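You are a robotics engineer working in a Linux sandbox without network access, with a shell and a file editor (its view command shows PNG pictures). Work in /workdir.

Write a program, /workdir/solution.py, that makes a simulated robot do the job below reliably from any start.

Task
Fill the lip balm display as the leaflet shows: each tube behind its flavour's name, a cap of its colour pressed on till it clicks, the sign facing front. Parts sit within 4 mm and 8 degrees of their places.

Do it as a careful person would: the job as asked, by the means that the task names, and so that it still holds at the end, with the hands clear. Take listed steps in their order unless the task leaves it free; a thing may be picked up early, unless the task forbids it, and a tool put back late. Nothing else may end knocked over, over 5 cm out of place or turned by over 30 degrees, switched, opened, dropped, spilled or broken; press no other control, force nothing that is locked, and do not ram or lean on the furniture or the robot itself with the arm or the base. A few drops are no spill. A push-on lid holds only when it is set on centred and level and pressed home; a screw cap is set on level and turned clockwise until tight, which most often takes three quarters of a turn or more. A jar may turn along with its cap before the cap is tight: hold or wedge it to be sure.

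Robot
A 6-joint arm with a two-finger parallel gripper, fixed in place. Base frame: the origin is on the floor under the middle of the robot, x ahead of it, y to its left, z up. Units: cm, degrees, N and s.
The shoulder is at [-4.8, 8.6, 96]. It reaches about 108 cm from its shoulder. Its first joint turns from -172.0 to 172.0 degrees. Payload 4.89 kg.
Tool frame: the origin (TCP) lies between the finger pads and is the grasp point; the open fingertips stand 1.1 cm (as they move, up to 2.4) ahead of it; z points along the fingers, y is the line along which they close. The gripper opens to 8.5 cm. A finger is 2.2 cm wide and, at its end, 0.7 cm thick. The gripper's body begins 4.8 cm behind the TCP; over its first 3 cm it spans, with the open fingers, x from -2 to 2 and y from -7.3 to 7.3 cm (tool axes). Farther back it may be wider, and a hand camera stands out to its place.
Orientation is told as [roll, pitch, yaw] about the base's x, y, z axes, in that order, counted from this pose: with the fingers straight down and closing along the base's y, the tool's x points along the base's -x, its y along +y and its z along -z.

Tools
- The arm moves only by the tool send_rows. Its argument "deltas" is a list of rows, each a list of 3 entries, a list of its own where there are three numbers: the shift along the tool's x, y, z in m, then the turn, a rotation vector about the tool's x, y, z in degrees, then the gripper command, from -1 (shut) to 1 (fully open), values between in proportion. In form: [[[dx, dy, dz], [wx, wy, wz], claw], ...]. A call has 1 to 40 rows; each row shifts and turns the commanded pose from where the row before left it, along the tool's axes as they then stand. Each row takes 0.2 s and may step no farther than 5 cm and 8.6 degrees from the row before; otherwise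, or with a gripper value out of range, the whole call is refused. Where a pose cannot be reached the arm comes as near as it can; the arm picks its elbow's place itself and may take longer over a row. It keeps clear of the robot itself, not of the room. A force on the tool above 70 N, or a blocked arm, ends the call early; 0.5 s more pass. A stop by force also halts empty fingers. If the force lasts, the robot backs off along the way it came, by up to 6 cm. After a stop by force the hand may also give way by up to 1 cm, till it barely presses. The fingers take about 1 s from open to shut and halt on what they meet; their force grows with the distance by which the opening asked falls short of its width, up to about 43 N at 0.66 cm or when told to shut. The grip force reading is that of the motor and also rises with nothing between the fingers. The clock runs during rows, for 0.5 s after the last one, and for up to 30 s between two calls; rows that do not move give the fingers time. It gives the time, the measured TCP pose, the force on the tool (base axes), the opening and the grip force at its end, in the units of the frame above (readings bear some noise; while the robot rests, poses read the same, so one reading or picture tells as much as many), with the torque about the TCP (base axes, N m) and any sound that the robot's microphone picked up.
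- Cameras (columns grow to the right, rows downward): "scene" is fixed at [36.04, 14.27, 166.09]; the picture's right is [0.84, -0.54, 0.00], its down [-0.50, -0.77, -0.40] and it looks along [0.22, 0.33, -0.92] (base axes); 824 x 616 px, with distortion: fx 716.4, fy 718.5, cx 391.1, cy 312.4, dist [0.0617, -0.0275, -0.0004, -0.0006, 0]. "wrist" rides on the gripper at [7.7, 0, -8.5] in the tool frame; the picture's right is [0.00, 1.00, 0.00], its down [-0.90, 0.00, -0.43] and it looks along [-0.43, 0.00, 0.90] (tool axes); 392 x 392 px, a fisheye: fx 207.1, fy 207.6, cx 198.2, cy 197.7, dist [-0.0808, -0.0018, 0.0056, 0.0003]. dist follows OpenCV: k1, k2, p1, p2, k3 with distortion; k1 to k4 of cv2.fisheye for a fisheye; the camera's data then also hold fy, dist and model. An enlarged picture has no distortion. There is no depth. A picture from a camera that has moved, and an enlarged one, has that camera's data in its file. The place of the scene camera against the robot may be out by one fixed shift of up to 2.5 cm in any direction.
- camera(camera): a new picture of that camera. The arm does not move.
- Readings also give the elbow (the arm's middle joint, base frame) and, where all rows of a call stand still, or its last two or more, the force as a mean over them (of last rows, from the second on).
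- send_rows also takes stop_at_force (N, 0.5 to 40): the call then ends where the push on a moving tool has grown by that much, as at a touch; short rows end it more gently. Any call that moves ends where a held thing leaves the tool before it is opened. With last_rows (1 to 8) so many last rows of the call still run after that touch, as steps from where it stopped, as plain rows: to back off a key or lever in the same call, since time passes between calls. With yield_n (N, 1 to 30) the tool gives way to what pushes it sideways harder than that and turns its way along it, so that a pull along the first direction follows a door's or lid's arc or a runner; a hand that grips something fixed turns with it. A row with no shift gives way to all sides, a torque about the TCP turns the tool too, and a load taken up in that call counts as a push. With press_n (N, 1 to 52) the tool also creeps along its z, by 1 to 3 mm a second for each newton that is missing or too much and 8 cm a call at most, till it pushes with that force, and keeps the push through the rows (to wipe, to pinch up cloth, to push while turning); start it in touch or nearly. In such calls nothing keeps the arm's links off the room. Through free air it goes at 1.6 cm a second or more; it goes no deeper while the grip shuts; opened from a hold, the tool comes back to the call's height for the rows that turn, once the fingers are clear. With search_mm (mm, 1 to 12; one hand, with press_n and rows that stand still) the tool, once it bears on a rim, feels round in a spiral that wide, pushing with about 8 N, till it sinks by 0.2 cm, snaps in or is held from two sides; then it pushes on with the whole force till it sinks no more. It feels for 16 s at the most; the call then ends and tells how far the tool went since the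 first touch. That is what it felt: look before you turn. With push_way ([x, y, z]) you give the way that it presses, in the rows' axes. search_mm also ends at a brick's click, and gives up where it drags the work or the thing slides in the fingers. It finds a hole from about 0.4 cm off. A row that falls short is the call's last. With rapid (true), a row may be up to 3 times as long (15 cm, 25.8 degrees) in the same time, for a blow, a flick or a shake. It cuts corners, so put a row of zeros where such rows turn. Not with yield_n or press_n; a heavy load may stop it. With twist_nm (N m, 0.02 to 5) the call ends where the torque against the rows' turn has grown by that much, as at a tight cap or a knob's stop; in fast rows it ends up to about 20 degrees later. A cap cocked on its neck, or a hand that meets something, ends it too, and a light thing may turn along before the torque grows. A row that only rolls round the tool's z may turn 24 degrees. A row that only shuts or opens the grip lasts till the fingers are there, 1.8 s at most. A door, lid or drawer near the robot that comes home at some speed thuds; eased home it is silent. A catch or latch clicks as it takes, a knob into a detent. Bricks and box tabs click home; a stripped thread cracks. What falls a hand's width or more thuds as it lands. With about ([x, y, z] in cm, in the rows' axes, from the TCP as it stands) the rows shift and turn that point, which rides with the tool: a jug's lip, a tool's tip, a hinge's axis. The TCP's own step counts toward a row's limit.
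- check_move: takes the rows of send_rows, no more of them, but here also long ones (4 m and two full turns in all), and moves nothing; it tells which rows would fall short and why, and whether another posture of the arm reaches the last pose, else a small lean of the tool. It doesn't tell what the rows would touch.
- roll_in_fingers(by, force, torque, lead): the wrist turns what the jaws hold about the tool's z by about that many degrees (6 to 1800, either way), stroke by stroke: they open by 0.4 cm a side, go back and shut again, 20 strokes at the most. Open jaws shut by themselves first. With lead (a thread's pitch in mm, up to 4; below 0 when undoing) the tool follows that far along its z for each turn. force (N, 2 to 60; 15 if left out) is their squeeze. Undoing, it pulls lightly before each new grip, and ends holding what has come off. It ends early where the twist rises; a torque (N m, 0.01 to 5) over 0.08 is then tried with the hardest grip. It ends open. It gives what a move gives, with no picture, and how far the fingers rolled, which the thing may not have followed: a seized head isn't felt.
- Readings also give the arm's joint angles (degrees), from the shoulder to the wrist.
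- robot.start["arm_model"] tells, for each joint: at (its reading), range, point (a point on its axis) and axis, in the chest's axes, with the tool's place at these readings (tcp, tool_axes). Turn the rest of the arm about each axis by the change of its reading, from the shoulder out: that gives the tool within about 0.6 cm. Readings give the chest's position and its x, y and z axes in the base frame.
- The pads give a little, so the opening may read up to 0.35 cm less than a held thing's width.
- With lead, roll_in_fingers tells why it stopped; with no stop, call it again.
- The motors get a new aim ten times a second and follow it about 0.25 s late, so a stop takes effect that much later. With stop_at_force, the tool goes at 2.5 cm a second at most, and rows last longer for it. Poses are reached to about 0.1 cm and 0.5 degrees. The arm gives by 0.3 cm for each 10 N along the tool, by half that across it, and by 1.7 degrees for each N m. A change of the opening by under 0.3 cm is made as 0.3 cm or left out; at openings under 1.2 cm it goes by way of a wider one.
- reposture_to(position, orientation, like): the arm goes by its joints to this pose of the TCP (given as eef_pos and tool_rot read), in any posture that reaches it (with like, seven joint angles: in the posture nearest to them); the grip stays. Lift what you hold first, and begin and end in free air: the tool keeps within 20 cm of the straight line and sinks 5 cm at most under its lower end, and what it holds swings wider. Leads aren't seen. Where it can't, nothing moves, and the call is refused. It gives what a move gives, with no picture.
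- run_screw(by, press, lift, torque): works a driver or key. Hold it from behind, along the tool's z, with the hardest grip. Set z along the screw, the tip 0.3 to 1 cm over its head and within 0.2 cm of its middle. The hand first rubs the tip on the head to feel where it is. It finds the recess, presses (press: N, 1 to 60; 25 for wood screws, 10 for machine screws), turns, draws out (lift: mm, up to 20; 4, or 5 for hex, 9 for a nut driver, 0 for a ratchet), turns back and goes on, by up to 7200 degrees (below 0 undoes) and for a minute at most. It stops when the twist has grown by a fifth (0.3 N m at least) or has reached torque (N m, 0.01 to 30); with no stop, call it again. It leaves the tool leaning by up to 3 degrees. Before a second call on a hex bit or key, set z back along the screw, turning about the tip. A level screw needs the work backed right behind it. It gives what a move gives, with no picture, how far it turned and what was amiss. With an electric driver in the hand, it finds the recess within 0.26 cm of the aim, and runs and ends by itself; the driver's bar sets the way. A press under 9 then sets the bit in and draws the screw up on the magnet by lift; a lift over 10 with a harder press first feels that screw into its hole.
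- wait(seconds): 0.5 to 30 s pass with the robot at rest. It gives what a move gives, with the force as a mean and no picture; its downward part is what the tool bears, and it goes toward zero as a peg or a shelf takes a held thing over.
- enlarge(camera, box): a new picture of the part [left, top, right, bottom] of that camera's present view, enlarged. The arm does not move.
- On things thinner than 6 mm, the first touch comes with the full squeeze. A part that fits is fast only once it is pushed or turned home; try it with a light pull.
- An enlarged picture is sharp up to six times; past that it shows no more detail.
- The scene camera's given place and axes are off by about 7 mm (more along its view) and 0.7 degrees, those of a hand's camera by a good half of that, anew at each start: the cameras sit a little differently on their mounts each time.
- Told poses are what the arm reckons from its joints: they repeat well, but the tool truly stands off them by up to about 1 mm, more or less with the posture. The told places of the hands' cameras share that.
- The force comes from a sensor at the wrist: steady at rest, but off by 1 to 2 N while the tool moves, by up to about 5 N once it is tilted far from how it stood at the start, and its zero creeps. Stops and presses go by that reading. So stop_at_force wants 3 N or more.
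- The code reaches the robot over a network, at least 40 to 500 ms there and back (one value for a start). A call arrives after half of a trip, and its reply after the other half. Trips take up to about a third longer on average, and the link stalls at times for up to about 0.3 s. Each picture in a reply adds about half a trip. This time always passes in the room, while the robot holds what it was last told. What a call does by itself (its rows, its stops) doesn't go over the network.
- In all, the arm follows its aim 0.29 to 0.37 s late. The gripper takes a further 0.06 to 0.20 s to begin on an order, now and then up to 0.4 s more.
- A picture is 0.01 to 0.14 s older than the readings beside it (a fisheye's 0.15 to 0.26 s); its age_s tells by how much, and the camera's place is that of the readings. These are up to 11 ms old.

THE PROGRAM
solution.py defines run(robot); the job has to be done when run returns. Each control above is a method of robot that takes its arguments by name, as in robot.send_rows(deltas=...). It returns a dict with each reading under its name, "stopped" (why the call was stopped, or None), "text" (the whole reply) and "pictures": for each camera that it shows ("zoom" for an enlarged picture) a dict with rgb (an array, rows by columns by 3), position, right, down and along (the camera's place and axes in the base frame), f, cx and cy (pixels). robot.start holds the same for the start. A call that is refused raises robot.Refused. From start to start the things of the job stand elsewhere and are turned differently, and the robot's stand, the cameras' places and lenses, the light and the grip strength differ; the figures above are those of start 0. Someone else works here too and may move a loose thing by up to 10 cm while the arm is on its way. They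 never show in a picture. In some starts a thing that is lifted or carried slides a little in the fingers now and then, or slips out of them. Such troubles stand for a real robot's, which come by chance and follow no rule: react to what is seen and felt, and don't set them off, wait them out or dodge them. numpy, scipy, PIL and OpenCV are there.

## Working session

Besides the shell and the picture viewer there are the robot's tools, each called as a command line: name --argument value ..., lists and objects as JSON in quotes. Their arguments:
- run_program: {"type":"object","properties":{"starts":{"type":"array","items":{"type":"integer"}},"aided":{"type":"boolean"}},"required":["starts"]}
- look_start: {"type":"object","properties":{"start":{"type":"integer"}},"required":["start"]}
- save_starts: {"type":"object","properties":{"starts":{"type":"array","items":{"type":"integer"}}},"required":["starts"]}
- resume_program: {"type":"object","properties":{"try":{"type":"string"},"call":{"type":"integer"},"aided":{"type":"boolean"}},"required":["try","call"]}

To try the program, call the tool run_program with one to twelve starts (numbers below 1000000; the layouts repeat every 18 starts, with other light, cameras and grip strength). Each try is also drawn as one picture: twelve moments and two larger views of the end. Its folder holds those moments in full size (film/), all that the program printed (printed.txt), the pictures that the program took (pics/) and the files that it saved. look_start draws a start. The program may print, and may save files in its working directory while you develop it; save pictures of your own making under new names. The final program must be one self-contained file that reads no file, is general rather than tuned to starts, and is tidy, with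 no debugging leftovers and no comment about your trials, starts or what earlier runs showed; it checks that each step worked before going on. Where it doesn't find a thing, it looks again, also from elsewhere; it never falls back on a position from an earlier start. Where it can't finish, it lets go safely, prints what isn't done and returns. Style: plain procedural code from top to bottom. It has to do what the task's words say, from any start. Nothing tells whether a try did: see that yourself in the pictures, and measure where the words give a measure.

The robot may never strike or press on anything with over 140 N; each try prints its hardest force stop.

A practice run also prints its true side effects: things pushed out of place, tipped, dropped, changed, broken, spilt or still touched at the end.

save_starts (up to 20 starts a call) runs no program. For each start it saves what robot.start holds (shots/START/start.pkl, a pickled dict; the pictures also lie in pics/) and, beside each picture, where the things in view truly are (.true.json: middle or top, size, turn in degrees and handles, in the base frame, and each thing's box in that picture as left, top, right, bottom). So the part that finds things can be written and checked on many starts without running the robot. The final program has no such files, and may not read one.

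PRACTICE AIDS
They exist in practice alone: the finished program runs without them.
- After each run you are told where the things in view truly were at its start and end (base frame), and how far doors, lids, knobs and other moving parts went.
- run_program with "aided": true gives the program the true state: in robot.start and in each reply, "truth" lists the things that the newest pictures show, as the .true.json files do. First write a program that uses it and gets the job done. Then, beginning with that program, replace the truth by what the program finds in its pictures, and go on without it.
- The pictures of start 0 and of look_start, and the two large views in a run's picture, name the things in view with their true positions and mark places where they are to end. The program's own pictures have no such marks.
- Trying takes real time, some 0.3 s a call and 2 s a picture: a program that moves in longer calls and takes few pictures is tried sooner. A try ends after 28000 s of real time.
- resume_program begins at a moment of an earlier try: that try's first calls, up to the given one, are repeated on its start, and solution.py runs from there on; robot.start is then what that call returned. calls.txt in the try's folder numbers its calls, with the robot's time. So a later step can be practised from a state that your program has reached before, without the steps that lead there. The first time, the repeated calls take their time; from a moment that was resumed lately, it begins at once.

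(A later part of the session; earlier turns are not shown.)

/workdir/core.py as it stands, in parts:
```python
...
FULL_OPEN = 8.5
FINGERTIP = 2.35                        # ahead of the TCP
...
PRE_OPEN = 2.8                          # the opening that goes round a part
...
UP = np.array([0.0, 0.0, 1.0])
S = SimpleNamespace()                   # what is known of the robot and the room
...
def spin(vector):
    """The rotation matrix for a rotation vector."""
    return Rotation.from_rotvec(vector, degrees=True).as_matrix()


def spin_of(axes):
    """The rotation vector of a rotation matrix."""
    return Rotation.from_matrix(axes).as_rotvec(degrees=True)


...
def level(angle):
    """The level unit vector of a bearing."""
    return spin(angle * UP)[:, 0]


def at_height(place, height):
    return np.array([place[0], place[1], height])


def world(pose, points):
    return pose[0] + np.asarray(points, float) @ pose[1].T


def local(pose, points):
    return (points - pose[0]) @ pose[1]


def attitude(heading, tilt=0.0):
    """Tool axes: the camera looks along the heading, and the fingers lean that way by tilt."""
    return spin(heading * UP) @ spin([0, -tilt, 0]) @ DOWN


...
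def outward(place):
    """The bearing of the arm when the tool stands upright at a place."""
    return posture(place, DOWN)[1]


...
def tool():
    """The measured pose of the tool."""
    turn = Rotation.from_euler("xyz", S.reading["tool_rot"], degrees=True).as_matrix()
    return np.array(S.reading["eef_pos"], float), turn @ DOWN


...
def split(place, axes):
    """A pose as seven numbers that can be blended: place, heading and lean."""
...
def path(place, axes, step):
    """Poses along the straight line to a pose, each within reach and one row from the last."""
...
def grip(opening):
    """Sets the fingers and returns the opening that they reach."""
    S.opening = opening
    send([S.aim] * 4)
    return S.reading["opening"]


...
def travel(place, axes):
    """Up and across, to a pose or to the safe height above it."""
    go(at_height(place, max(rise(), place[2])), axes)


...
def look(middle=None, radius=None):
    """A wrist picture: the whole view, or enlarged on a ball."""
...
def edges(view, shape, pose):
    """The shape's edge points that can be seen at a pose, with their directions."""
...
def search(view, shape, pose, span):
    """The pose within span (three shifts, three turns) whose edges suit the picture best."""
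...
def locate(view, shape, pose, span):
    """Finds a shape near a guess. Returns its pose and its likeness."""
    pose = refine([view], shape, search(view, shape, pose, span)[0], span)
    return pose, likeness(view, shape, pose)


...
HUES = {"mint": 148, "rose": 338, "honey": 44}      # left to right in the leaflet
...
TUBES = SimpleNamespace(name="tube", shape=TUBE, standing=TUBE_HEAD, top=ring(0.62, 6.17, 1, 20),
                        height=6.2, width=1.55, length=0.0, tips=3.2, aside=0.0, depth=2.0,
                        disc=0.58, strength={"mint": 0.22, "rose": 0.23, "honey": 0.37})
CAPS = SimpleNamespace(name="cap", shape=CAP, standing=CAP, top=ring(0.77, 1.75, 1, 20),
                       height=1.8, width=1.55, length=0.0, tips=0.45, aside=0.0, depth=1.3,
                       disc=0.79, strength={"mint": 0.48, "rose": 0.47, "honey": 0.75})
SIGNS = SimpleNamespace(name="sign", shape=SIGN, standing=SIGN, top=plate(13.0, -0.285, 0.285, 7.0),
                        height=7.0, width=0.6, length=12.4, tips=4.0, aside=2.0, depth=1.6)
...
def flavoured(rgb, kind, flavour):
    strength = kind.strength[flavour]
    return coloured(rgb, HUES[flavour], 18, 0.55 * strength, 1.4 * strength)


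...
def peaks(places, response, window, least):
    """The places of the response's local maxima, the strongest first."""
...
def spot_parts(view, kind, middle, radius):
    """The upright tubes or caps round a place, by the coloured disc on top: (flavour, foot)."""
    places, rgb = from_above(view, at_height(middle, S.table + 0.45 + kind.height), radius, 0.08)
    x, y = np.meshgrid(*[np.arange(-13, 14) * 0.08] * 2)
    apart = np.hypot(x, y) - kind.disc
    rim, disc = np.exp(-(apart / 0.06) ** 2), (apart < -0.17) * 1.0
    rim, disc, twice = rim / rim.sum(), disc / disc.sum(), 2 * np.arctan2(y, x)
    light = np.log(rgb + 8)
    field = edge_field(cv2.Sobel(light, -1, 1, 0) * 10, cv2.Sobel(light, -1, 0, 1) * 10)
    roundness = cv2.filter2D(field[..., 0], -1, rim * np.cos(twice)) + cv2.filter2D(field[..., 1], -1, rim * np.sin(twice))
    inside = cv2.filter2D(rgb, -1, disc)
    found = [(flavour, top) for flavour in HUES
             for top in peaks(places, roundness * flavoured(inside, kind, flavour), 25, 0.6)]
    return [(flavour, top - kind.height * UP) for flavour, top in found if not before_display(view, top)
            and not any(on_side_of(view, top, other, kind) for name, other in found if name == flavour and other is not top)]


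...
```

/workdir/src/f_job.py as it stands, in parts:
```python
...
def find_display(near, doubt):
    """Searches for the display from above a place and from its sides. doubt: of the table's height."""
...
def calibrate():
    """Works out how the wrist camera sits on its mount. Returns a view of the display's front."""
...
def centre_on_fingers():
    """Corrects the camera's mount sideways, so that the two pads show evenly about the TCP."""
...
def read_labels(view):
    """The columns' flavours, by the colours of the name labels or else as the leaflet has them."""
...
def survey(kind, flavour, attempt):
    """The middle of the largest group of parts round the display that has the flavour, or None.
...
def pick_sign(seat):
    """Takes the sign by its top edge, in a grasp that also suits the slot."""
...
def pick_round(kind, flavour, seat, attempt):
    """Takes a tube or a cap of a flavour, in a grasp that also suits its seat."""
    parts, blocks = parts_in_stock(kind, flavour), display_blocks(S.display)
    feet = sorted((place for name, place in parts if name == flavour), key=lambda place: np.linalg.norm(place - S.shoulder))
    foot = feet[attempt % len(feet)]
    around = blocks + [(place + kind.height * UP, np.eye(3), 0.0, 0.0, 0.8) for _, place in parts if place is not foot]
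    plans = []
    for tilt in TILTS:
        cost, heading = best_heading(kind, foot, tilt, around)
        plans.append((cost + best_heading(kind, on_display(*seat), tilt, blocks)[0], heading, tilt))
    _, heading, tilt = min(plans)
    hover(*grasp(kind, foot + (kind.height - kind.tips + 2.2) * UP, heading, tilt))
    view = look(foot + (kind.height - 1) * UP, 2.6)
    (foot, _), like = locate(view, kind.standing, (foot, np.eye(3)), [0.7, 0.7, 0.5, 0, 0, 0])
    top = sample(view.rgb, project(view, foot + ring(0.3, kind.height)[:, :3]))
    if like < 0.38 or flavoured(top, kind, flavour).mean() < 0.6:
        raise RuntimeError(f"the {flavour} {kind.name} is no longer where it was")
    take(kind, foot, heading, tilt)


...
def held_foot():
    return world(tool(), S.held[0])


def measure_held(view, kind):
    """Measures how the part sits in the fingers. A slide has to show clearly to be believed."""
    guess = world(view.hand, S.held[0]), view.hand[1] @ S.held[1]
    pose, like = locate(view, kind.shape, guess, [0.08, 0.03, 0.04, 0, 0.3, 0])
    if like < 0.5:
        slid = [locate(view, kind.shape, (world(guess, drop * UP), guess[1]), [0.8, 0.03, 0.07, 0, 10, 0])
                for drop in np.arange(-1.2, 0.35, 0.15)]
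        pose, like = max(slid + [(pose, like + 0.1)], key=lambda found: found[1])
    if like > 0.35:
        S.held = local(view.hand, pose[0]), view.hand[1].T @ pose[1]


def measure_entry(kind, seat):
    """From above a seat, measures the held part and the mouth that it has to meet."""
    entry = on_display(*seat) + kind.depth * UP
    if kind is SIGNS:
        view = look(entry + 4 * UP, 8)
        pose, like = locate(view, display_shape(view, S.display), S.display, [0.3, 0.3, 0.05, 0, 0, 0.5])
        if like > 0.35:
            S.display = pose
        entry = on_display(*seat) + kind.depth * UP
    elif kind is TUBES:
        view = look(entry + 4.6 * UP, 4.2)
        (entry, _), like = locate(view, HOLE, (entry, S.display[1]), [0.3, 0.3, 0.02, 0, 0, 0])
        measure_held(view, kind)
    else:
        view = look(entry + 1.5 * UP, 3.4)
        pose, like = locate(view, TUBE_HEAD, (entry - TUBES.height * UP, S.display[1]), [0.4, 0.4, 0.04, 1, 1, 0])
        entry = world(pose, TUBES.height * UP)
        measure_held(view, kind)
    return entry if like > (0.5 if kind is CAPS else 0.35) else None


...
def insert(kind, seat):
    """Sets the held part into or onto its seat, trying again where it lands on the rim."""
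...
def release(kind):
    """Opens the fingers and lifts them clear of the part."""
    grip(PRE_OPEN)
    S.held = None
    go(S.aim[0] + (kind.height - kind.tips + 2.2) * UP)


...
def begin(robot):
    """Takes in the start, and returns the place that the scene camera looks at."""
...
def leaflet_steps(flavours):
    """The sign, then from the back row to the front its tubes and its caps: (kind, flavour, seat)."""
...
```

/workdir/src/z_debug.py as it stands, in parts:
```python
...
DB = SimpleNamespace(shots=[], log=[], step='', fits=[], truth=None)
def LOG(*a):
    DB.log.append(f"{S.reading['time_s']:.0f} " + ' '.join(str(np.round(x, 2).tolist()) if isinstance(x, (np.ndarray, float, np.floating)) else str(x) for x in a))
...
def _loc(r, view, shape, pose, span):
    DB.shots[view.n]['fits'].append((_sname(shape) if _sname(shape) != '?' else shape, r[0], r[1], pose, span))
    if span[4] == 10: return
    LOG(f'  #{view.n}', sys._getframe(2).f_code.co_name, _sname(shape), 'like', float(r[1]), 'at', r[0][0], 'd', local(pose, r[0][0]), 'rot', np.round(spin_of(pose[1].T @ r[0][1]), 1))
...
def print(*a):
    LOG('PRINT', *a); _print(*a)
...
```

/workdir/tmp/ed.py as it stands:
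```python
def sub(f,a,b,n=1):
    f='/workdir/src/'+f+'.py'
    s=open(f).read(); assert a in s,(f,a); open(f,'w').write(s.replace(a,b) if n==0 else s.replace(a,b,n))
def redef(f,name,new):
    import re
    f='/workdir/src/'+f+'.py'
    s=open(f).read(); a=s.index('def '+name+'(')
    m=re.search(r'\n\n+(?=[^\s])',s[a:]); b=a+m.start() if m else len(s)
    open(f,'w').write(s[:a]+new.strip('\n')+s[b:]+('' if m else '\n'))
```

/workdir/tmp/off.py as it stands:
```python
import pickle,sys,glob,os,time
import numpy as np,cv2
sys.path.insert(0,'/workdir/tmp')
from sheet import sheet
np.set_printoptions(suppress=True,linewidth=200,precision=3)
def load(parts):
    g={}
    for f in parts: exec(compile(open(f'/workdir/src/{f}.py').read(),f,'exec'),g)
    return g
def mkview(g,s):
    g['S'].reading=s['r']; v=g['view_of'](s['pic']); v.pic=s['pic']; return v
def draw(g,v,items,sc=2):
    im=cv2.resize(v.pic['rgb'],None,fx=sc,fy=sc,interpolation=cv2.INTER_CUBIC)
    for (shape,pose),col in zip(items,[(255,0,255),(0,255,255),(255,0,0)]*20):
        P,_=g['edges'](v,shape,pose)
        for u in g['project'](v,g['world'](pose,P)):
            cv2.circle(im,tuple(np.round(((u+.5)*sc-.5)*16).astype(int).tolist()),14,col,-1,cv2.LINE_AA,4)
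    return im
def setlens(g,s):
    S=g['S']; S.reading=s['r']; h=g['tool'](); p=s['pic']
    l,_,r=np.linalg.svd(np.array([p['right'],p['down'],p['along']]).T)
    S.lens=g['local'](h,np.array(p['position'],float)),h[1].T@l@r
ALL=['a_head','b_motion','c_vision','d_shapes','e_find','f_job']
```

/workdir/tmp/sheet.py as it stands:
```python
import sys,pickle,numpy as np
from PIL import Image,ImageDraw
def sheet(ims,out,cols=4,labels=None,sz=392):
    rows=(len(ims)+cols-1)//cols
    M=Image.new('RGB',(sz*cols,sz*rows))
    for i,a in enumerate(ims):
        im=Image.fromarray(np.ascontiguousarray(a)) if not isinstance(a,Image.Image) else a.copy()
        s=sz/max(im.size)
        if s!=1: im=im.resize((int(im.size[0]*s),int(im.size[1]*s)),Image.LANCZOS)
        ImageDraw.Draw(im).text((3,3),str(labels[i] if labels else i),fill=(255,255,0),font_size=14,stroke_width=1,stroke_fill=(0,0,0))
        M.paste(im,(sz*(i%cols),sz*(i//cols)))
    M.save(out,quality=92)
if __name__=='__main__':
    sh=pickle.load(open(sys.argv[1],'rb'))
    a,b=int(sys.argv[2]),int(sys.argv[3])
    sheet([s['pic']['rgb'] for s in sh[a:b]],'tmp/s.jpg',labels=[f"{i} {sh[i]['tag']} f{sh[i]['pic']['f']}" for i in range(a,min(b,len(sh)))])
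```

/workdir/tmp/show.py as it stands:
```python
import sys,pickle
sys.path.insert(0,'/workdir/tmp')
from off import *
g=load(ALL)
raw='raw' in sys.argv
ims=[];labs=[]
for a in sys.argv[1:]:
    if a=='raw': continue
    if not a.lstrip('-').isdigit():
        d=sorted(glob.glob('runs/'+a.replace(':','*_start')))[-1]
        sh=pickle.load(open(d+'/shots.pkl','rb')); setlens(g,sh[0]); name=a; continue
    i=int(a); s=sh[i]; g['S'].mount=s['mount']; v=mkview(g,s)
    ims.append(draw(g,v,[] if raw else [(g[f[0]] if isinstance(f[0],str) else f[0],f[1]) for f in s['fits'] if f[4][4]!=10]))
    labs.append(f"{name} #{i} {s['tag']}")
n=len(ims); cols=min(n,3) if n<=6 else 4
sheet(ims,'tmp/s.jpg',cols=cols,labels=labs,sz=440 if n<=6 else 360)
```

```bash
cd /workdir; cat > tmp/v2.py <<'E'
import pickle,numpy as np,collections
rows=pickle.load(open('tmp/rows.pkl','rb'))
print([(r[3],round(r[4],2),round(r[5],2),r[7].round(1).tolist()) for r in rows if '124' in r[0] and r[1]==93])
for k in 'tc':
    T=[r for r in rows if r[2]==k and r[3] and r[4]>0]; F=[r for r in rows if r[2]==k and not r[3] and not (r[4]>0.75 and r[5]>0.48)]
    for a,b,c in((0.6,0,0),(0.45,0.3,0),(0.45,0.3,0.85),(0.4,0.28,0.85),(0.4,0.3,0.9)):
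        ok=lambda r:r[4]>a and r[5]>b and r[4]+r[5]>c
        print(k,a,b,c,'miss',sum(not ok(r) for r in T),'false',sum(ok(r) for r in F))
    f=lambda r:f"{r[0][9:]}#{r[1]}{r[6][0]}:{r[4]:.2f}/{r[5]:.2f}"
    print(' true low',[f(r) for r in sorted(T,key=lambda r:r[4]+r[5])[:8]])
    print(' false hi',[f(r) for r in sorted(F,key=lambda r:-r[5]-r[4])[:40:4]])
E
python3 tmp/v2.py; python3 tmp/show.py raw 014:124 93 014:4006 63 014:118 69 013:112 68 013:119 65 014:4006 68
```

```text
[(False, np.float32(0.8), np.float64(0.22), [46.0, 47.6, 74.4]), (True, np.float32(0.52), np.float64(0.39), [47.7, 49.2, 74.4]), (False, np.float32(0.81), np.float64(0.65), [47.2, 44.5, 74.4]), (False, np.float32(0.46), np.float64(0.15), [45.5, 43.8, 74.4]), (False, np.float32(0.85), np.float64(0.5), [43.1, 49.6, 74.4]), (False, np.float32(0.65), np.float64(0.16), [42.4, 47.9, 74.4]), (False, np.float32(0.46), np.float64(0.17), [32.3, 56.5, 74.4])]
t 0.6 0 0 miss 11 false 233
t 0.45 0.3 0 miss 0 false 59
t 0.45 0.3 0.85 miss 0 false 57
t 0.4 0.28 0.85 miss 0 false 66
t 0.4 0.3 0.9 miss 2 false 49
 true low ['124#63m:0.53/0.36', '112#68m:0.56/0.34', '124#93m:0.52/0.39', '124#35m:0.56/0.36', '124#30m:0.54/0.39', '124#73m:0.56/0.38', '124#25m:0.57/0.38', '112#32m:0.56/0.41']
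 false hi ['4006#30r:0.80/0.40', '4006#63r:0.80/0.39', '118#69r:0.66/0.43', '119#23r:0.68/0.40', '124#68r:0.73/0.34', '118#64r:0.64/0.41', '120#24r:0.70/0.34', '4006#93m:0.82/0.21', '125#29m:0.73/0.29', '109#64m:0.74/0.27']
c 0.6 0 0 miss 0 false 1
c 0.45 0.3 0 miss 0 false 28
c 0.45 0.3 0.85 miss 0 false 11
c 0.4 0.28 0.85 miss 0 false 11
c 0.4 0.3 0.9 miss 0 false 2
 true low ['121#108m:0.69/0.53', '121#88m:0.70/0.53', '121#48m:0.71/0.55', '121#53m:0.72/0.54', '121#83m:0.71/0.57', '125#82m:0.72/0.58', '121#58m:0.75/0.56', '2004#109m:0.74/0.57']
 false hi ['124#83m:0.75/0.67', '120#51h:0.54/0.33', '120#118h:0.50/0.36', '120#56h:0.51/0.34', '125#57h:0.51/0.33', '125#82h:0.51/0.31', '120#88h:0.51/0.29', '3005#110h:0.43/0.36', '116#57h:0.30/0.48', '118#114h:0.46/0.32']
```

View /workdir/tmp/s.jpg

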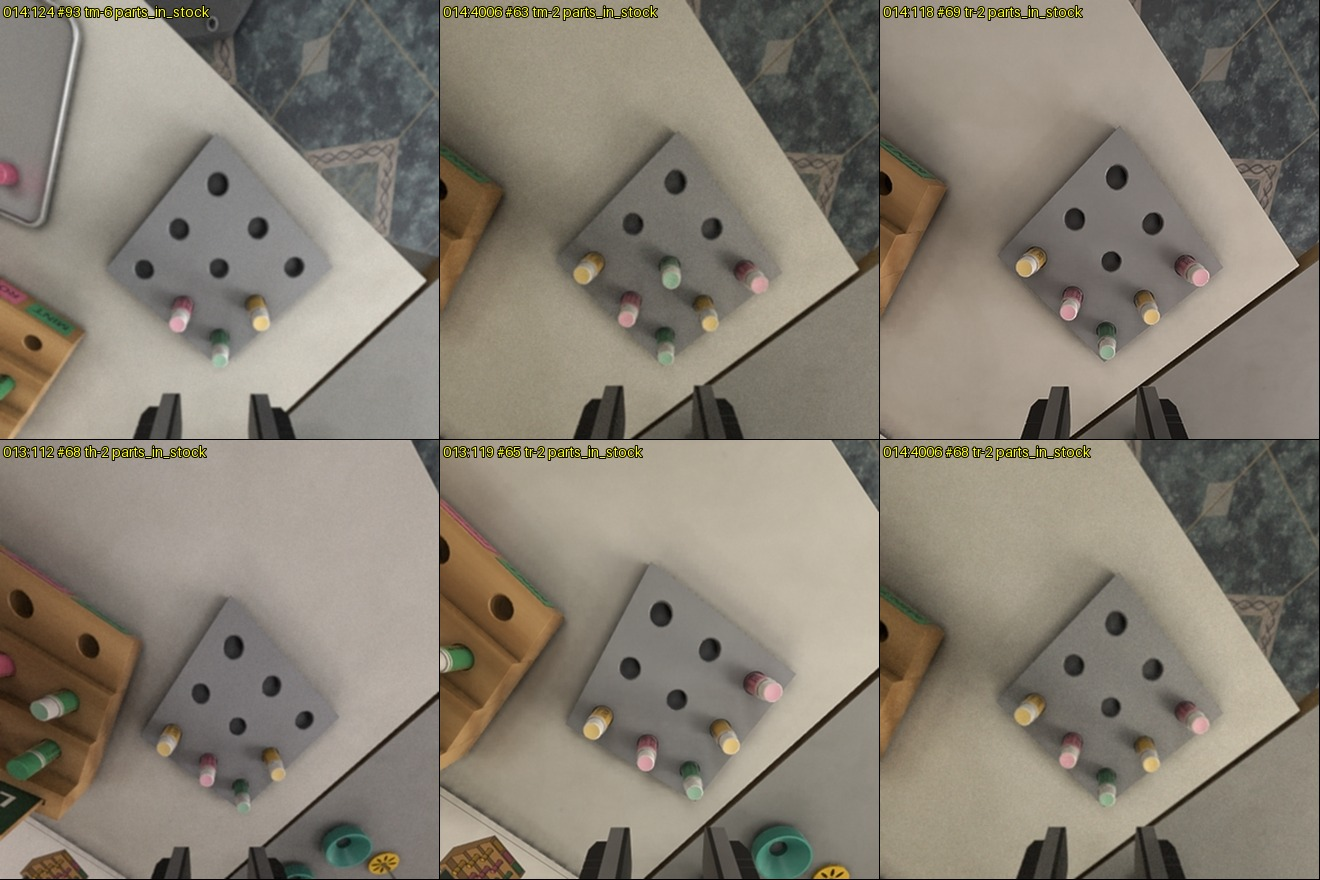

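```bash
cd /workdir; cp -r src tmp/src_014; cat > tmp/e.py <<'E'
import sys; sys.path.insert(0,'/workdir/tmp')
from ed import *
sub('e_find','''    found = [(flavour, top) for flavour in HUES
             for top in peaks(places, roundness * flavoured(inside, kind, flavour), 25, 0.6)]
''','''    found = [(flavour, top) for flavour in HUES
             for top in peaks(places, roundness * flavoured(inside, kind, flavour), 15, 0.45)
             if search(view, kind.standing, (top - kind.height * UP, np.eye(3)), [0.12, 0.12, 0, 0, 0, 0])[1] > kind.least]
''')
sub('d_shapes','disc=0.58,','disc=0.58, least=0.29,')
sub('d_shapes','disc=0.79,','disc=0.79, least=0.4,')
E
python3 tmp/e.py
cat > tmp/v3.py <<'E'
import sys,re,ast
sys.path.insert(0,'/workdir/tmp')
from off import *
g=load(ALL); S=g['S']
globals().update({k:v for k,v in g.items() if not k.startswith('__')})
n=0;bad=[]
for d in sorted(glob.glob('runs/01[34]*')):
    sh=pickle.load(open(d+'/shots.pkl','rb')); setlens(g,sh[0]); L=open(d+'/log.txt').read().split('\n')
    took=[];step='';old={}
    for l in L:
        if '==' in l: step=l.split('== ')[1]
        m=re.search(r'#(\d+) pick_round \w+ like ([\d.]+) at (\[.*?\])',l)
        if m and float(m[2])>0.45: took.append((int(m[1]),step[0],step[1],np.array(ast.literal_eval(m[3]))))
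        m=re.search(r'#(\d+) parts (.*)',l)
        if m: old[int(m[1])]=[(a,float(x),float(y)) for a,x,y in re.findall(r'(\w)\((\S+?),(\S+?)\)',m[2])]
    for i,s in enumerate(sh):
        if i not in old or 'parts_in_stock' not in s['tag']: continue
        if '124' in d and i>93: continue
        k=s['tag'][0]; kind=TUBES if k=='t' else CAPS
        S.mount=s['mount']; S.display=s['display']; S.table=S.display[0][2]; S.white=s['white']; v=mkview(g,s)
        mine=[t for t in took if t[1]==k]; mid=np.mean([t[3] for t in mine],0)
        P=spot_parts(v,kind,mid,13); n+=1
        new=[(f[0],p[0].round(1),p[1].round(1)) for f,p in P]
        near=lambda a,B:any(a[0]==b[0] and np.hypot(a[1]-b[1],a[2]-b[2])<1.0 for b in B)
        plus=[a for a in new if not near(a,old[i])]; minus=[a for a in old[i] if not near(a,new)]
        if plus or minus: print(d[9:],i,k,'+',[(a,float(b),float(c)) for a,b,c in plus],'-',minus)
print(n)
E
time python3 tmp/v3.py
```

```text
start111 29 t + [] - [('r', 39.0, 51.0)]
start111 34 t + [] - [('r', 39.0, 51.0)]
start112 22 t + [('m', 72.2, 71.9)] - [('m', 70.0, 70.0)]
start112 32 t + [('m', 72.1, 71.9)] - [('m', 71.0, 70.0)]
start112 58 t + [('m', 72.2, 72.0)] - [('m', 71.0, 70.0)]
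start112 68 t + [('m', 72.3, 72.0)] - [('m', 71.0, 70.0)]
start116 92 t + [] - [('h', 73.0, 47.0)]
start123 34 t + [] - [('m', 75.0, 73.0)]
start123 62 t + [] - [('m', 75.0, 73.0)]
start123 67 t + [] - [('r', 60.0, 64.0)]
start123 94 t + [] - [('m', 75.0, 73.0)]
start123 104 t + [] - [('m', 75.0, 73.0)]
start124 25 t + [('m', 47.8, 49.1)] - [('m', 46.0, 48.0)]
start124 30 t + [('m', 47.8, 49.1)] - [('m', 46.0, 48.0)]
start124 35 t + [('m', 47.8, 49.1)] - [('m', 46.0, 48.0)]
start124 63 t + [('m', 47.8, 49.0)] - [('m', 46.0, 48.0)]
start124 68 t + [('m', 47.8, 49.1)] - [('m', 46.0, 48.0)]
start124 73 t + [('m', 47.8, 49.1)] - [('m', 46.0, 48.0)]
start124 93 t + [('m', 47.8, 49.1)] - [('m', 46.0, 48.0)]
415
real	0m46.193s
user	0m45.957s
sys	0m0.748s
```

```bash
cd /workdir; grep -h "parts" runs/013_start123/log.txt | grep -E "#(34|62|67|94|104) "; grep "took" runs/013_start123/log.txt | cut -c1-50 | awk '{print $3,$4}' | tr '\n' ' '; echo; grep -h "#29 parts\|#34 parts" runs/013_start111/log.txt;  grep "took" runs/013_start111/log.txt | cut -c1-50 | awk '{print $3,$4}' | tr '\n' ' '; grep -h "#92 parts" runs/013_start116/log.txt
```

```text
182   #34 parts m(65,61) m(69,66) m(75,73) r(60,66) r(69,62) h(60,61) h(64,66) h(69,57)
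381   #62 parts m(65,61) m(69,66) m(75,73) r(60,66) r(69,62) h(64,66) h(70,57)
433   #67 parts m(69,66) r(60,66) r(69,62) r(60,64) h(64,66) h(69,57)
684   #94 parts m(69,66) m(75,73) r(60,66) h(64,66)
776   #104 parts m(75,73) h(64,66)
[79.52, 17.14, [60.21, 56.6, [64.78, 56.86, [59.89, 61.13, [59.77, 13.16, [58.95, 17.23, [58.11, 21.19, [64.47, 61.48, [69.06, 61.71, [69.35, 57.12, [62.14, 22.13, [67.9, 14.72, [63.86, 13.87, [68.79, 66.31, [59.62, 65.71, [64.2, 66.02, [67.04, 18.79, [66.23, 22.89, [63.02, 18.01, 
175   #29 parts m(43,48) m(48,53) r(38,53) r(43,44) r(48,48) r(39,51) h(39,48) h(43,53) h(48,44)
225   #34 parts m(43,48) m(48,53) r(38,53) r(48,48) r(39,51) h(39,48) h(43,53) h(48,44)
[64.77, 13.55, [38.75, 43.55, [43.33, 43.58, [38.61, 48.13, [39.17, 12.14, [40.06, 16.25, [41.02, 20.28, [43.25, 48.21, [38.55, 52.72, [47.91, 43.7, [45.04, 19.32, [47.25, 10.36, [39.59, 17.0, [47.74, 52.89, [47.82, 48.31, [43.14, 52.83, [48.15, 14.39, [49.08, 18.42, [44.15, 15.31, 626   #92 parts m(68,65) r(69,60) h(64,64) h(73,47)
```

```bash
cd /workdir; cat > tmp/v4.py <<'E'
import sys,re,ast
sys.path.insert(0,'/workdir/tmp')
from off import *
g=load(ALL); S=g['S']
globals().update({k:v for k,v in g.items() if not k.startswith('__')})
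rows=[]
for d in sorted(glob.glob('runs/014*'))+['runs/012_start25','runs/013_start109','runs/013_start114']:
    sh=pickle.load(open(d+'/shots.pkl','rb')); setlens(g,sh[0])
    for i,s in enumerate(sh):
        if 'measure_entry' not in s['tag'] or s['tag'][0]=='s': continue
        kind=TUBES if s['tag'][0]=='t' else CAPS
        S.mount=s['mount']; S.display=s['display']; S.white=s['white']; S.held=s['held']; view=mkview(g,s)
        guess = world(view.hand, S.held[0]), view.hand[1] @ S.held[1]
        pose, like = locate(view, kind.shape, guess, [0.08, 0.03, 0.04, 0, 0.3, 0])
        drops=np.arange(0.3,kind.tips-kind.height,-0.15)
        sl=[search(view, kind.shape, (world(guess, drop * UP), guess[1]), [0.3, 0.0, 0.07, 0, 4, 0]) for drop in drops]
        far=[(x[1],dr) for x,dr in zip(sl,drops) if abs(dr)>0.2]
        rows.append((d[9:],i,kind.name,like,max(far), len(edges(view,kind.shape,guess)[0])))
for k in ('tube','cap'):
    R=sorted([r for r in rows if r[2]==k],key=lambda r:r[3]-r[4][0])
    print(k,len(R),np.percentile([r[4][0] for r in R],[50,90,100]))
    print([f"{r[0][5:]}#{r[1]} {r[3]:.2f} vs {r[4][0]:.2f}@{r[4][1]:.2f}" for r in R[:12]])
E
time python3 tmp/v4.py
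```

```text
tube 131 [0.601 0.663 0.73 ]
['133#95 0.19 vs 0.71@-1.65', '2004#39 0.55 vs 0.61@0.30', '25#98 0.36 vs 0.42@-0.45', '2004#29 0.60 vs 0.64@0.30', '2004#34 0.56 vs 0.57@0.30', '109#32 0.65 vs 0.66@0.30', '124#33 0.58 vs 0.59@0.30', '109#97 0.67 vs 0.67@0.30', '3005#76 0.52 vs 0.52@0.30', '133#26 0.73 vs 0.73@0.30', '124#66 0.65 vs 0.64@0.30', '2004#77 0.61 vs 0.60@0.30']
cap 129 [0.529 0.635 0.719]
['109#62 0.22 vs 0.62@0.30', '5007#91 0.24 vs 0.52@0.30', '5007#116 0.35 vs 0.59@0.30', '114#50 0.49 vs 0.52@-0.30', '131#89 0.53 vs 0.56@-0.30', '2004#52 0.51 vs 0.54@-0.30', '2004#122 0.45 vs 0.48@-0.30', '124#91 0.52 vs 0.53@-0.30', '109#122 0.60 vs 0.62@-0.30', '1003#47 0.66 vs 0.68@-0.30', '114#110 0.58 vs 0.59@-0.30', '4006#51 0.43 vs 0.43@-0.30']
real	2m14.675s
user	2m14.467s
sys	0m0.340s
```

```bash
cd /workdir; cat > tmp/v5.py <<'E'
import sys,re,ast
sys.path.insert(0,'/workdir/tmp')
from off import *
g=load(ALL); S=g['S']
globals().update({k:v for k,v in g.items() if not k.startswith('__')})
ims=[]
for d,i in (('runs/014_start133',94),('runs/014_start133',95),('runs/014_start5007',91),('runs/014_start2004',39),('runs/012_start25',98),('runs/013_start109',62)):
    sh=pickle.load(open(d+'/shots.pkl','rb')); setlens(g,sh[0]); s=sh[i]
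    kind=TUBES if s['tag'][0]=='t' else CAPS
    S.mount=s['mount']; S.display=s['display']; S.white=s['white']; S.held=s['held']; view=mkview(g,s)
    guess = world(view.hand, S.held[0]), view.hand[1] @ S.held[1]
    drops=np.arange(0.45,kind.tips-kind.height,-0.15)
    sl=[locate(view, kind.shape, (world(guess, drop * UP), guess[1]), [0.1, 0.03, 0.07, 0, 1, 0]) for drop in drops]
    print(d,i,' '.join(f'{x[1]:.2f}' for x in sl))
    p=max(sl,key=lambda x:x[1])[0]; print(local(guess,p[0]),spin_of(guess[1].T@p[1]))
    ims.append(draw(g,view,[(kind.shape,p)]))
sheet(ims,'tmp/s.jpg',cols=3,sz=440)
E
time python3 tmp/v5.py
```

```text
runs/014_start133 94 0.45 0.69 0.74 0.74 0.74 0.51 0.45 0.26 0.27 0.28 0.33 0.41 0.42 0.42 0.41 0.37 0.29 0.27 0.24 0.20 0.19 0.33 0.38 0.39
[ 0.035 -0.007 -0.008] [-0.   -0.09  0.  ]
runs/014_start133 95 0.15 0.15 0.20 0.18 0.22 0.23 0.20 0.18 0.20 0.29 0.45 0.54 0.68 0.72 0.72 0.72 0.53 0.48 0.39 0.36 0.41 0.44 0.44 0.46
[ 0.008 -0.007 -1.628] [ 0.    0.12 -0.  ]
runs/014_start5007 91 0.60 0.61 0.62 0.37 0.08 0.09 0.09 0.13 0.05 0.09 0.10 0.23
[0.072 0.032 0.15 ] [ 0.     0.986 -0.   ]
runs/014_start2004 39 0.46 0.62 0.59 0.57 0.39 0.36 0.22 0.14 0.20 0.21 0.28 0.28 0.28 0.27 0.23 0.28 0.23 0.14 0.09 0.13 0.15 0.23 0.26 0.28
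[-0.035 -0.006  0.262] [ 0.    -0.464 -0.   ]
runs/012_start25 98 0.27 0.30 0.32 0.52 0.53 0.52 0.47 0.33 0.31 0.26 0.20 0.21 0.28 0.30 0.29 0.33 0.33 0.30 0.30 0.18 0.15 0.14 0.23 0.28
[-0.072  0.039 -0.116] [ 0.    -0.046  0.   ]
runs/013_start109 62 0.59 0.63 0.63 0.27 0.23 0.13 0.10 0.08 0.08 0.10 0.03 0.20
[0.035 0.006 0.204] [-0.    0.91 -0.  ]
real	0m5.468s
user	0m5.378s
sys	0m0.264s
```

View /workdir/tmp/s.jpg

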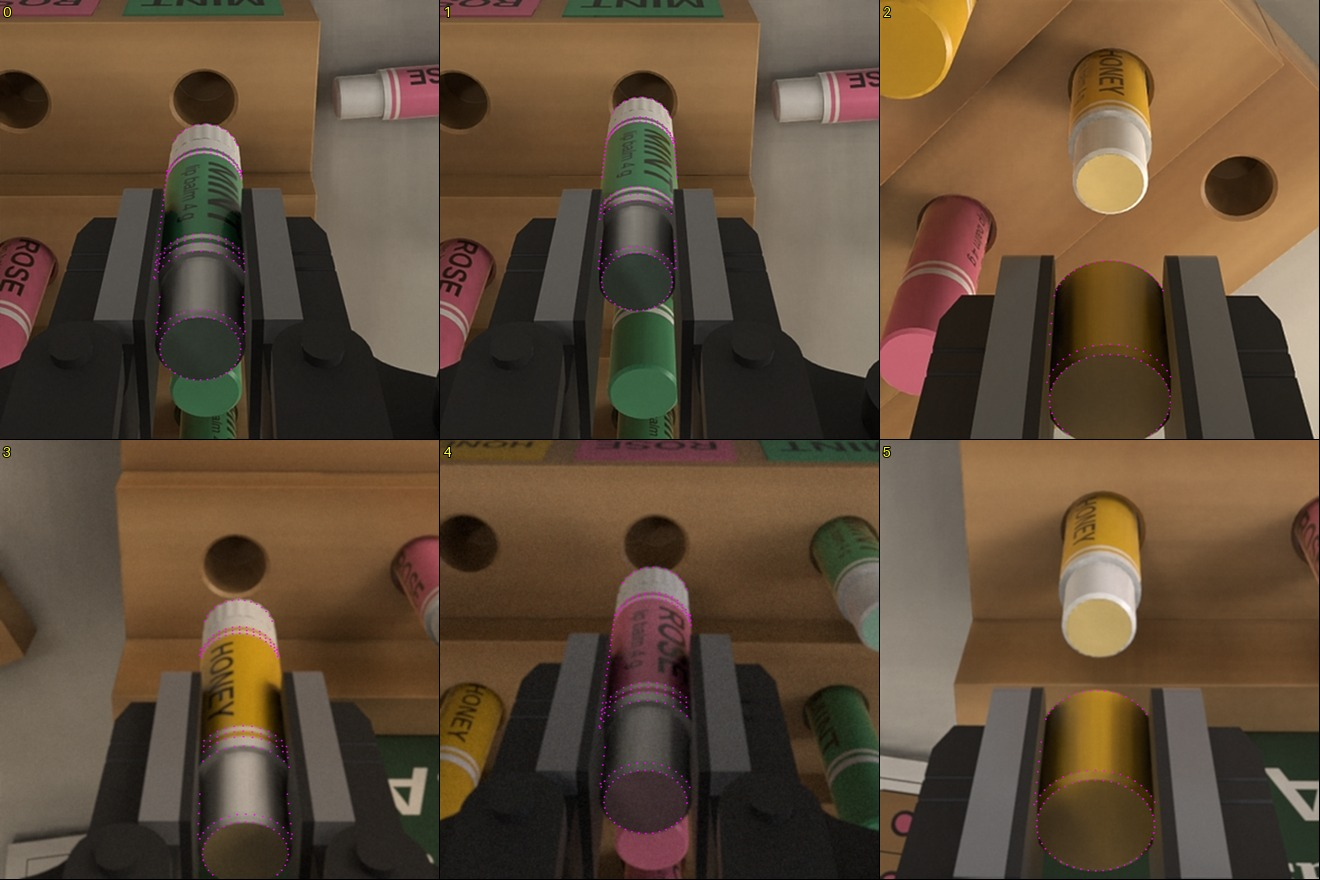

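```bash
cd /workdir; cat > tmp/e.py <<'E'
import sys; sys.path.insert(0,'/workdir/tmp')
from ed import *
redef('f_job','measure_held','''
def measure_held(view, kind):
    """Measures how the part sits in the fingers. A slide has to show clearly to be believed."""
    foot, axes = world(view.hand, S.held[0]), view.hand[1] @ S.held[1]
    pose, like = locate(view, kind.shape, (foot, axes), [0.08, 0.03, 0.04, 0, 0.3, 0])
    drops = FINGERTIP - S.held[0][2] + np.arange(kind.tips - 0.45, kind.height, 0.15)
    for span in ([0.1, 0.03, 0.07, 0, 1, 0], [0.8, 0.03, 0.07, 0, 10, 0]):
        slid = max((locate(view, kind.shape, (foot - drop * UP, axes), span) for drop in drops), key=lambda found: found[1])
        if slid[1] > like + 0.12:
            pose, like = slid
        if like > 0.5:
            break
    if like > 0.35:
        S.held = local(view.hand, pose[0]), view.hand[1].T @ pose[1]
''')
redef('f_job','parts_in_stock','''
def parts_in_stock(kind, flavour, attempt):
    """Looks closely at where the parts of a kind stand, and searches the table if the flavour isn't there."""
    for turn in range(4):
        middle = S.stock.get(kind.name)
        if middle is not None:
            stand = (3 + 5 * ((attempt + turn) % 2), (0, 5, -5)[attempt % 3], kind.height + 15)
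            travel(middle + spin(outward(middle) * UP) @ stand, attitude(outward(middle)))
            parts = spot_parts(look(middle + kind.height * UP, 11), kind, middle, 13)
            if any(name == flavour for name, _ in parts):
                return parts
        if turn < 3:
            S.stock[kind.name] = survey(kind, flavour, turn)
    raise LookupError(f"no {flavour} {kind.name} was found")
''')
sub('f_job','parts_in_stock(kind, flavour), display','parts_in_stock(kind, flavour, attempt), display')
sub('f_job','(3 + 5 * ((attempt + turn) % 2),','(3 + 5 * (attempt % 2),')
sub('z_debug','if span[4] == 10: return',"if span[4] == 10 or list(span) == [0.1, 0.03, 0.07, 0, 1, 0]: DB.shots[view.n]['fits'].pop(); return")
E
python3 tmp/e.py; cat build.sh
cat > src/y_inject.py <<'E'


# ======== practice only: drops on purpose
import random
INJ = SimpleNamespace(rows=None, rng=None, events=[])
_send0 = send
def send(poses, **guard):
    if S.held is not None and INJ.rows is not None and INJ.armed:
        if len(poses) > INJ.rows:
            k = INJ.rows; INJ.rows = None
            claw = 2 * 2.3 / FULL_OPEN - 1
            rows = []
            for i, pose in enumerate(poses[:k + 5][:40]):
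                rows.append([(local(S.aim, pose[0]) / 100).tolist(), spin_of(S.aim[1].T @ pose[1]).tolist(), -1.0 if i < k else claw])
                S.aim = pose
            S.robot.send_rows(deltas=rows)
            _send0([S.aim] * 3)
            S.aim = tool()
            LOG('  DROP at', S.aim[0], 'foot', held_foot())
            return 'stopped in row 1: the held thing left the tool'
        INJ.rows -= len(poses)
    return _send0(poses, **guard)
_take0 = take
def take(*a, **k):
    INJ.armed = False
    r = _take0(*a, **k)
    INJ.armed = True
    return r
E
cat > src/y_collect.py <<'E'


def fit(kind, flavour, seat):
    if INJ.rng is None: INJ.rng = random.Random(int(S.display[0][0] * 1000))
    key = tuple(seat[:2])
    lostube = kind is CAPS and key in INJ.events
    drop = kind is not SIGNS and (lostube or INJ.rng.random() < (0.4 if kind is TUBES else 0.75))
    INJ.rows = INJ.rng.randint(6, 14 if lostube else 30) if drop else None
    for attempt in range(3):
        try:
            grip(PRE_OPEN)
            pick_sign(seat) if kind is SIGNS else pick_round(kind, flavour, seat, attempt)
            break
        except RuntimeError as t:
            print(t)
    try:
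        insert(kind, seat); release(kind); INJ.rows = None
        return True
    except RuntimeError as t:
        print(t)
    S.held = None; grip(PRE_OPEN); near = at_height(S.aim[0], S.table)
    if kind is TUBES: INJ.events.append(key)
    travel(near + 6 * level(outward(near)) + 24 * UP, attitude(outward(near)))
    look(); before = DB.truth
    look(near + 2 * UP, 14)
    col = {'mint': ('mint', 'green'), 'rose': ('rose', 'pink'), 'honey': ('honey', 'yellow')}[flavour]
    name = col[0] + ' lip balm' if kind is TUBES else col[1] + ' cap'
    for t in DB.truth:
        if t['name'] == name: LOG('  TRUTH', name, np.round(local(S.display, np.array(t['centre'])), 1), 'tilt', t.get('tilt'), 'yaw', t.get('yaw'), 'from', np.round(np.hypot(*(near - t['centre'])[:2]), 1), t['size'])
    return False
def run(robot):
    middle = begin(robot)
    find_display(middle, 4)
    steps = leaflet_steps(read_labels(calibrate()))
    centre_on_fingers()
    for kind, flavour, seat in steps:
        if fit(kind, flavour, seat):
            S.fitted = [part for part in S.fitted if np.any(part[1][:2] != seat[:2])] + [(kind, seat)]
    travel(at_height(S.aim[0], S.table + 30), S.aim[1])
E
cat > build.sh <<'E'
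#!/bin/sh
cd /workdir
cat src/a_head.py src/b_motion.py src/c_vision.py src/d_shapes.py src/e_find.py src/f_job.py > core.py
case "$1" in
final) cp core.py solution.py;;
collect) cat core.py src/y_inject.py src/y_collect.py src/z_debug.py > solution.py;;
inject) cat core.py src/y_inject.py src/y_test.py src/z_debug.py > solution.py;;
*) cat core.py src/z_debug.py > solution.py;;
esac
python3 -c "import solution"
E
./build.sh collect
```

```text
#!/bin/bash
cd /workdir
cat src/a_head.py src/b_motion.py src/c_vision.py src/d_shapes.py src/e_find.py src/f_job.py | cat -s | python3 -c "
import sys,re
s=sys.stdin.read()
s=re.sub(r'\n+(?=(def |# -----))', '\n\n\n', s)
s=re.sub(r'(# -----[^\n]*\n(?:#[^\n]*\n)*)\n+', r'\1\n', s)
s=re.sub(r'(\n    [^\n]*)\n\n(?=[A-Z#])', lambda m: m.group(1)+('\n\n\n' if m.group(1).startswith('\n    return') else '\n\n'), s)
sys.stdout.write(s.rstrip()+'\n')" > core.py
cp core.py solution.py
[ "$1" != final ] && cat src/z_debug.py >> solution.py
python3 -c "import solution"
```

```bash
cd /workdir; cat > build.sh <<'E'
#!/bin/bash
cd /workdir
cat src/a_head.py src/b_motion.py src/c_vision.py src/d_shapes.py src/e_find.py src/f_job.py | cat -s | python3 -c "
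import sys,re
s=sys.stdin.read()
s=re.sub(r'\n+(?=(def |# -----))', '\n\n\n', s)
s=re.sub(r'(# -----[^\n]*\n(?:#[^\n]*\n)*)\n+', r'\1\n', s)
s=re.sub(r'(\n    [^\n]*)\n\n(?=[A-Z#])', lambda m: m.group(1)+('\n\n\n' if m.group(1).startswith('\n    return') else '\n\n'), s)
sys.stdout.write(s.rstrip()+'\n')" > core.py
case "$1" in
final) cp core.py solution.py;;
collect) cat core.py src/y_inject.py src/y_collect.py src/z_debug.py > solution.py;;
inject) cat core.py src/y_inject.py src/y_test.py src/z_debug.py > solution.py;;
*) cat core.py src/z_debug.py > solution.py;;
esac
python3 -c "import solution"
E
./build.sh collect; wc -l solution.py
```

```text
1186 solution.py
```

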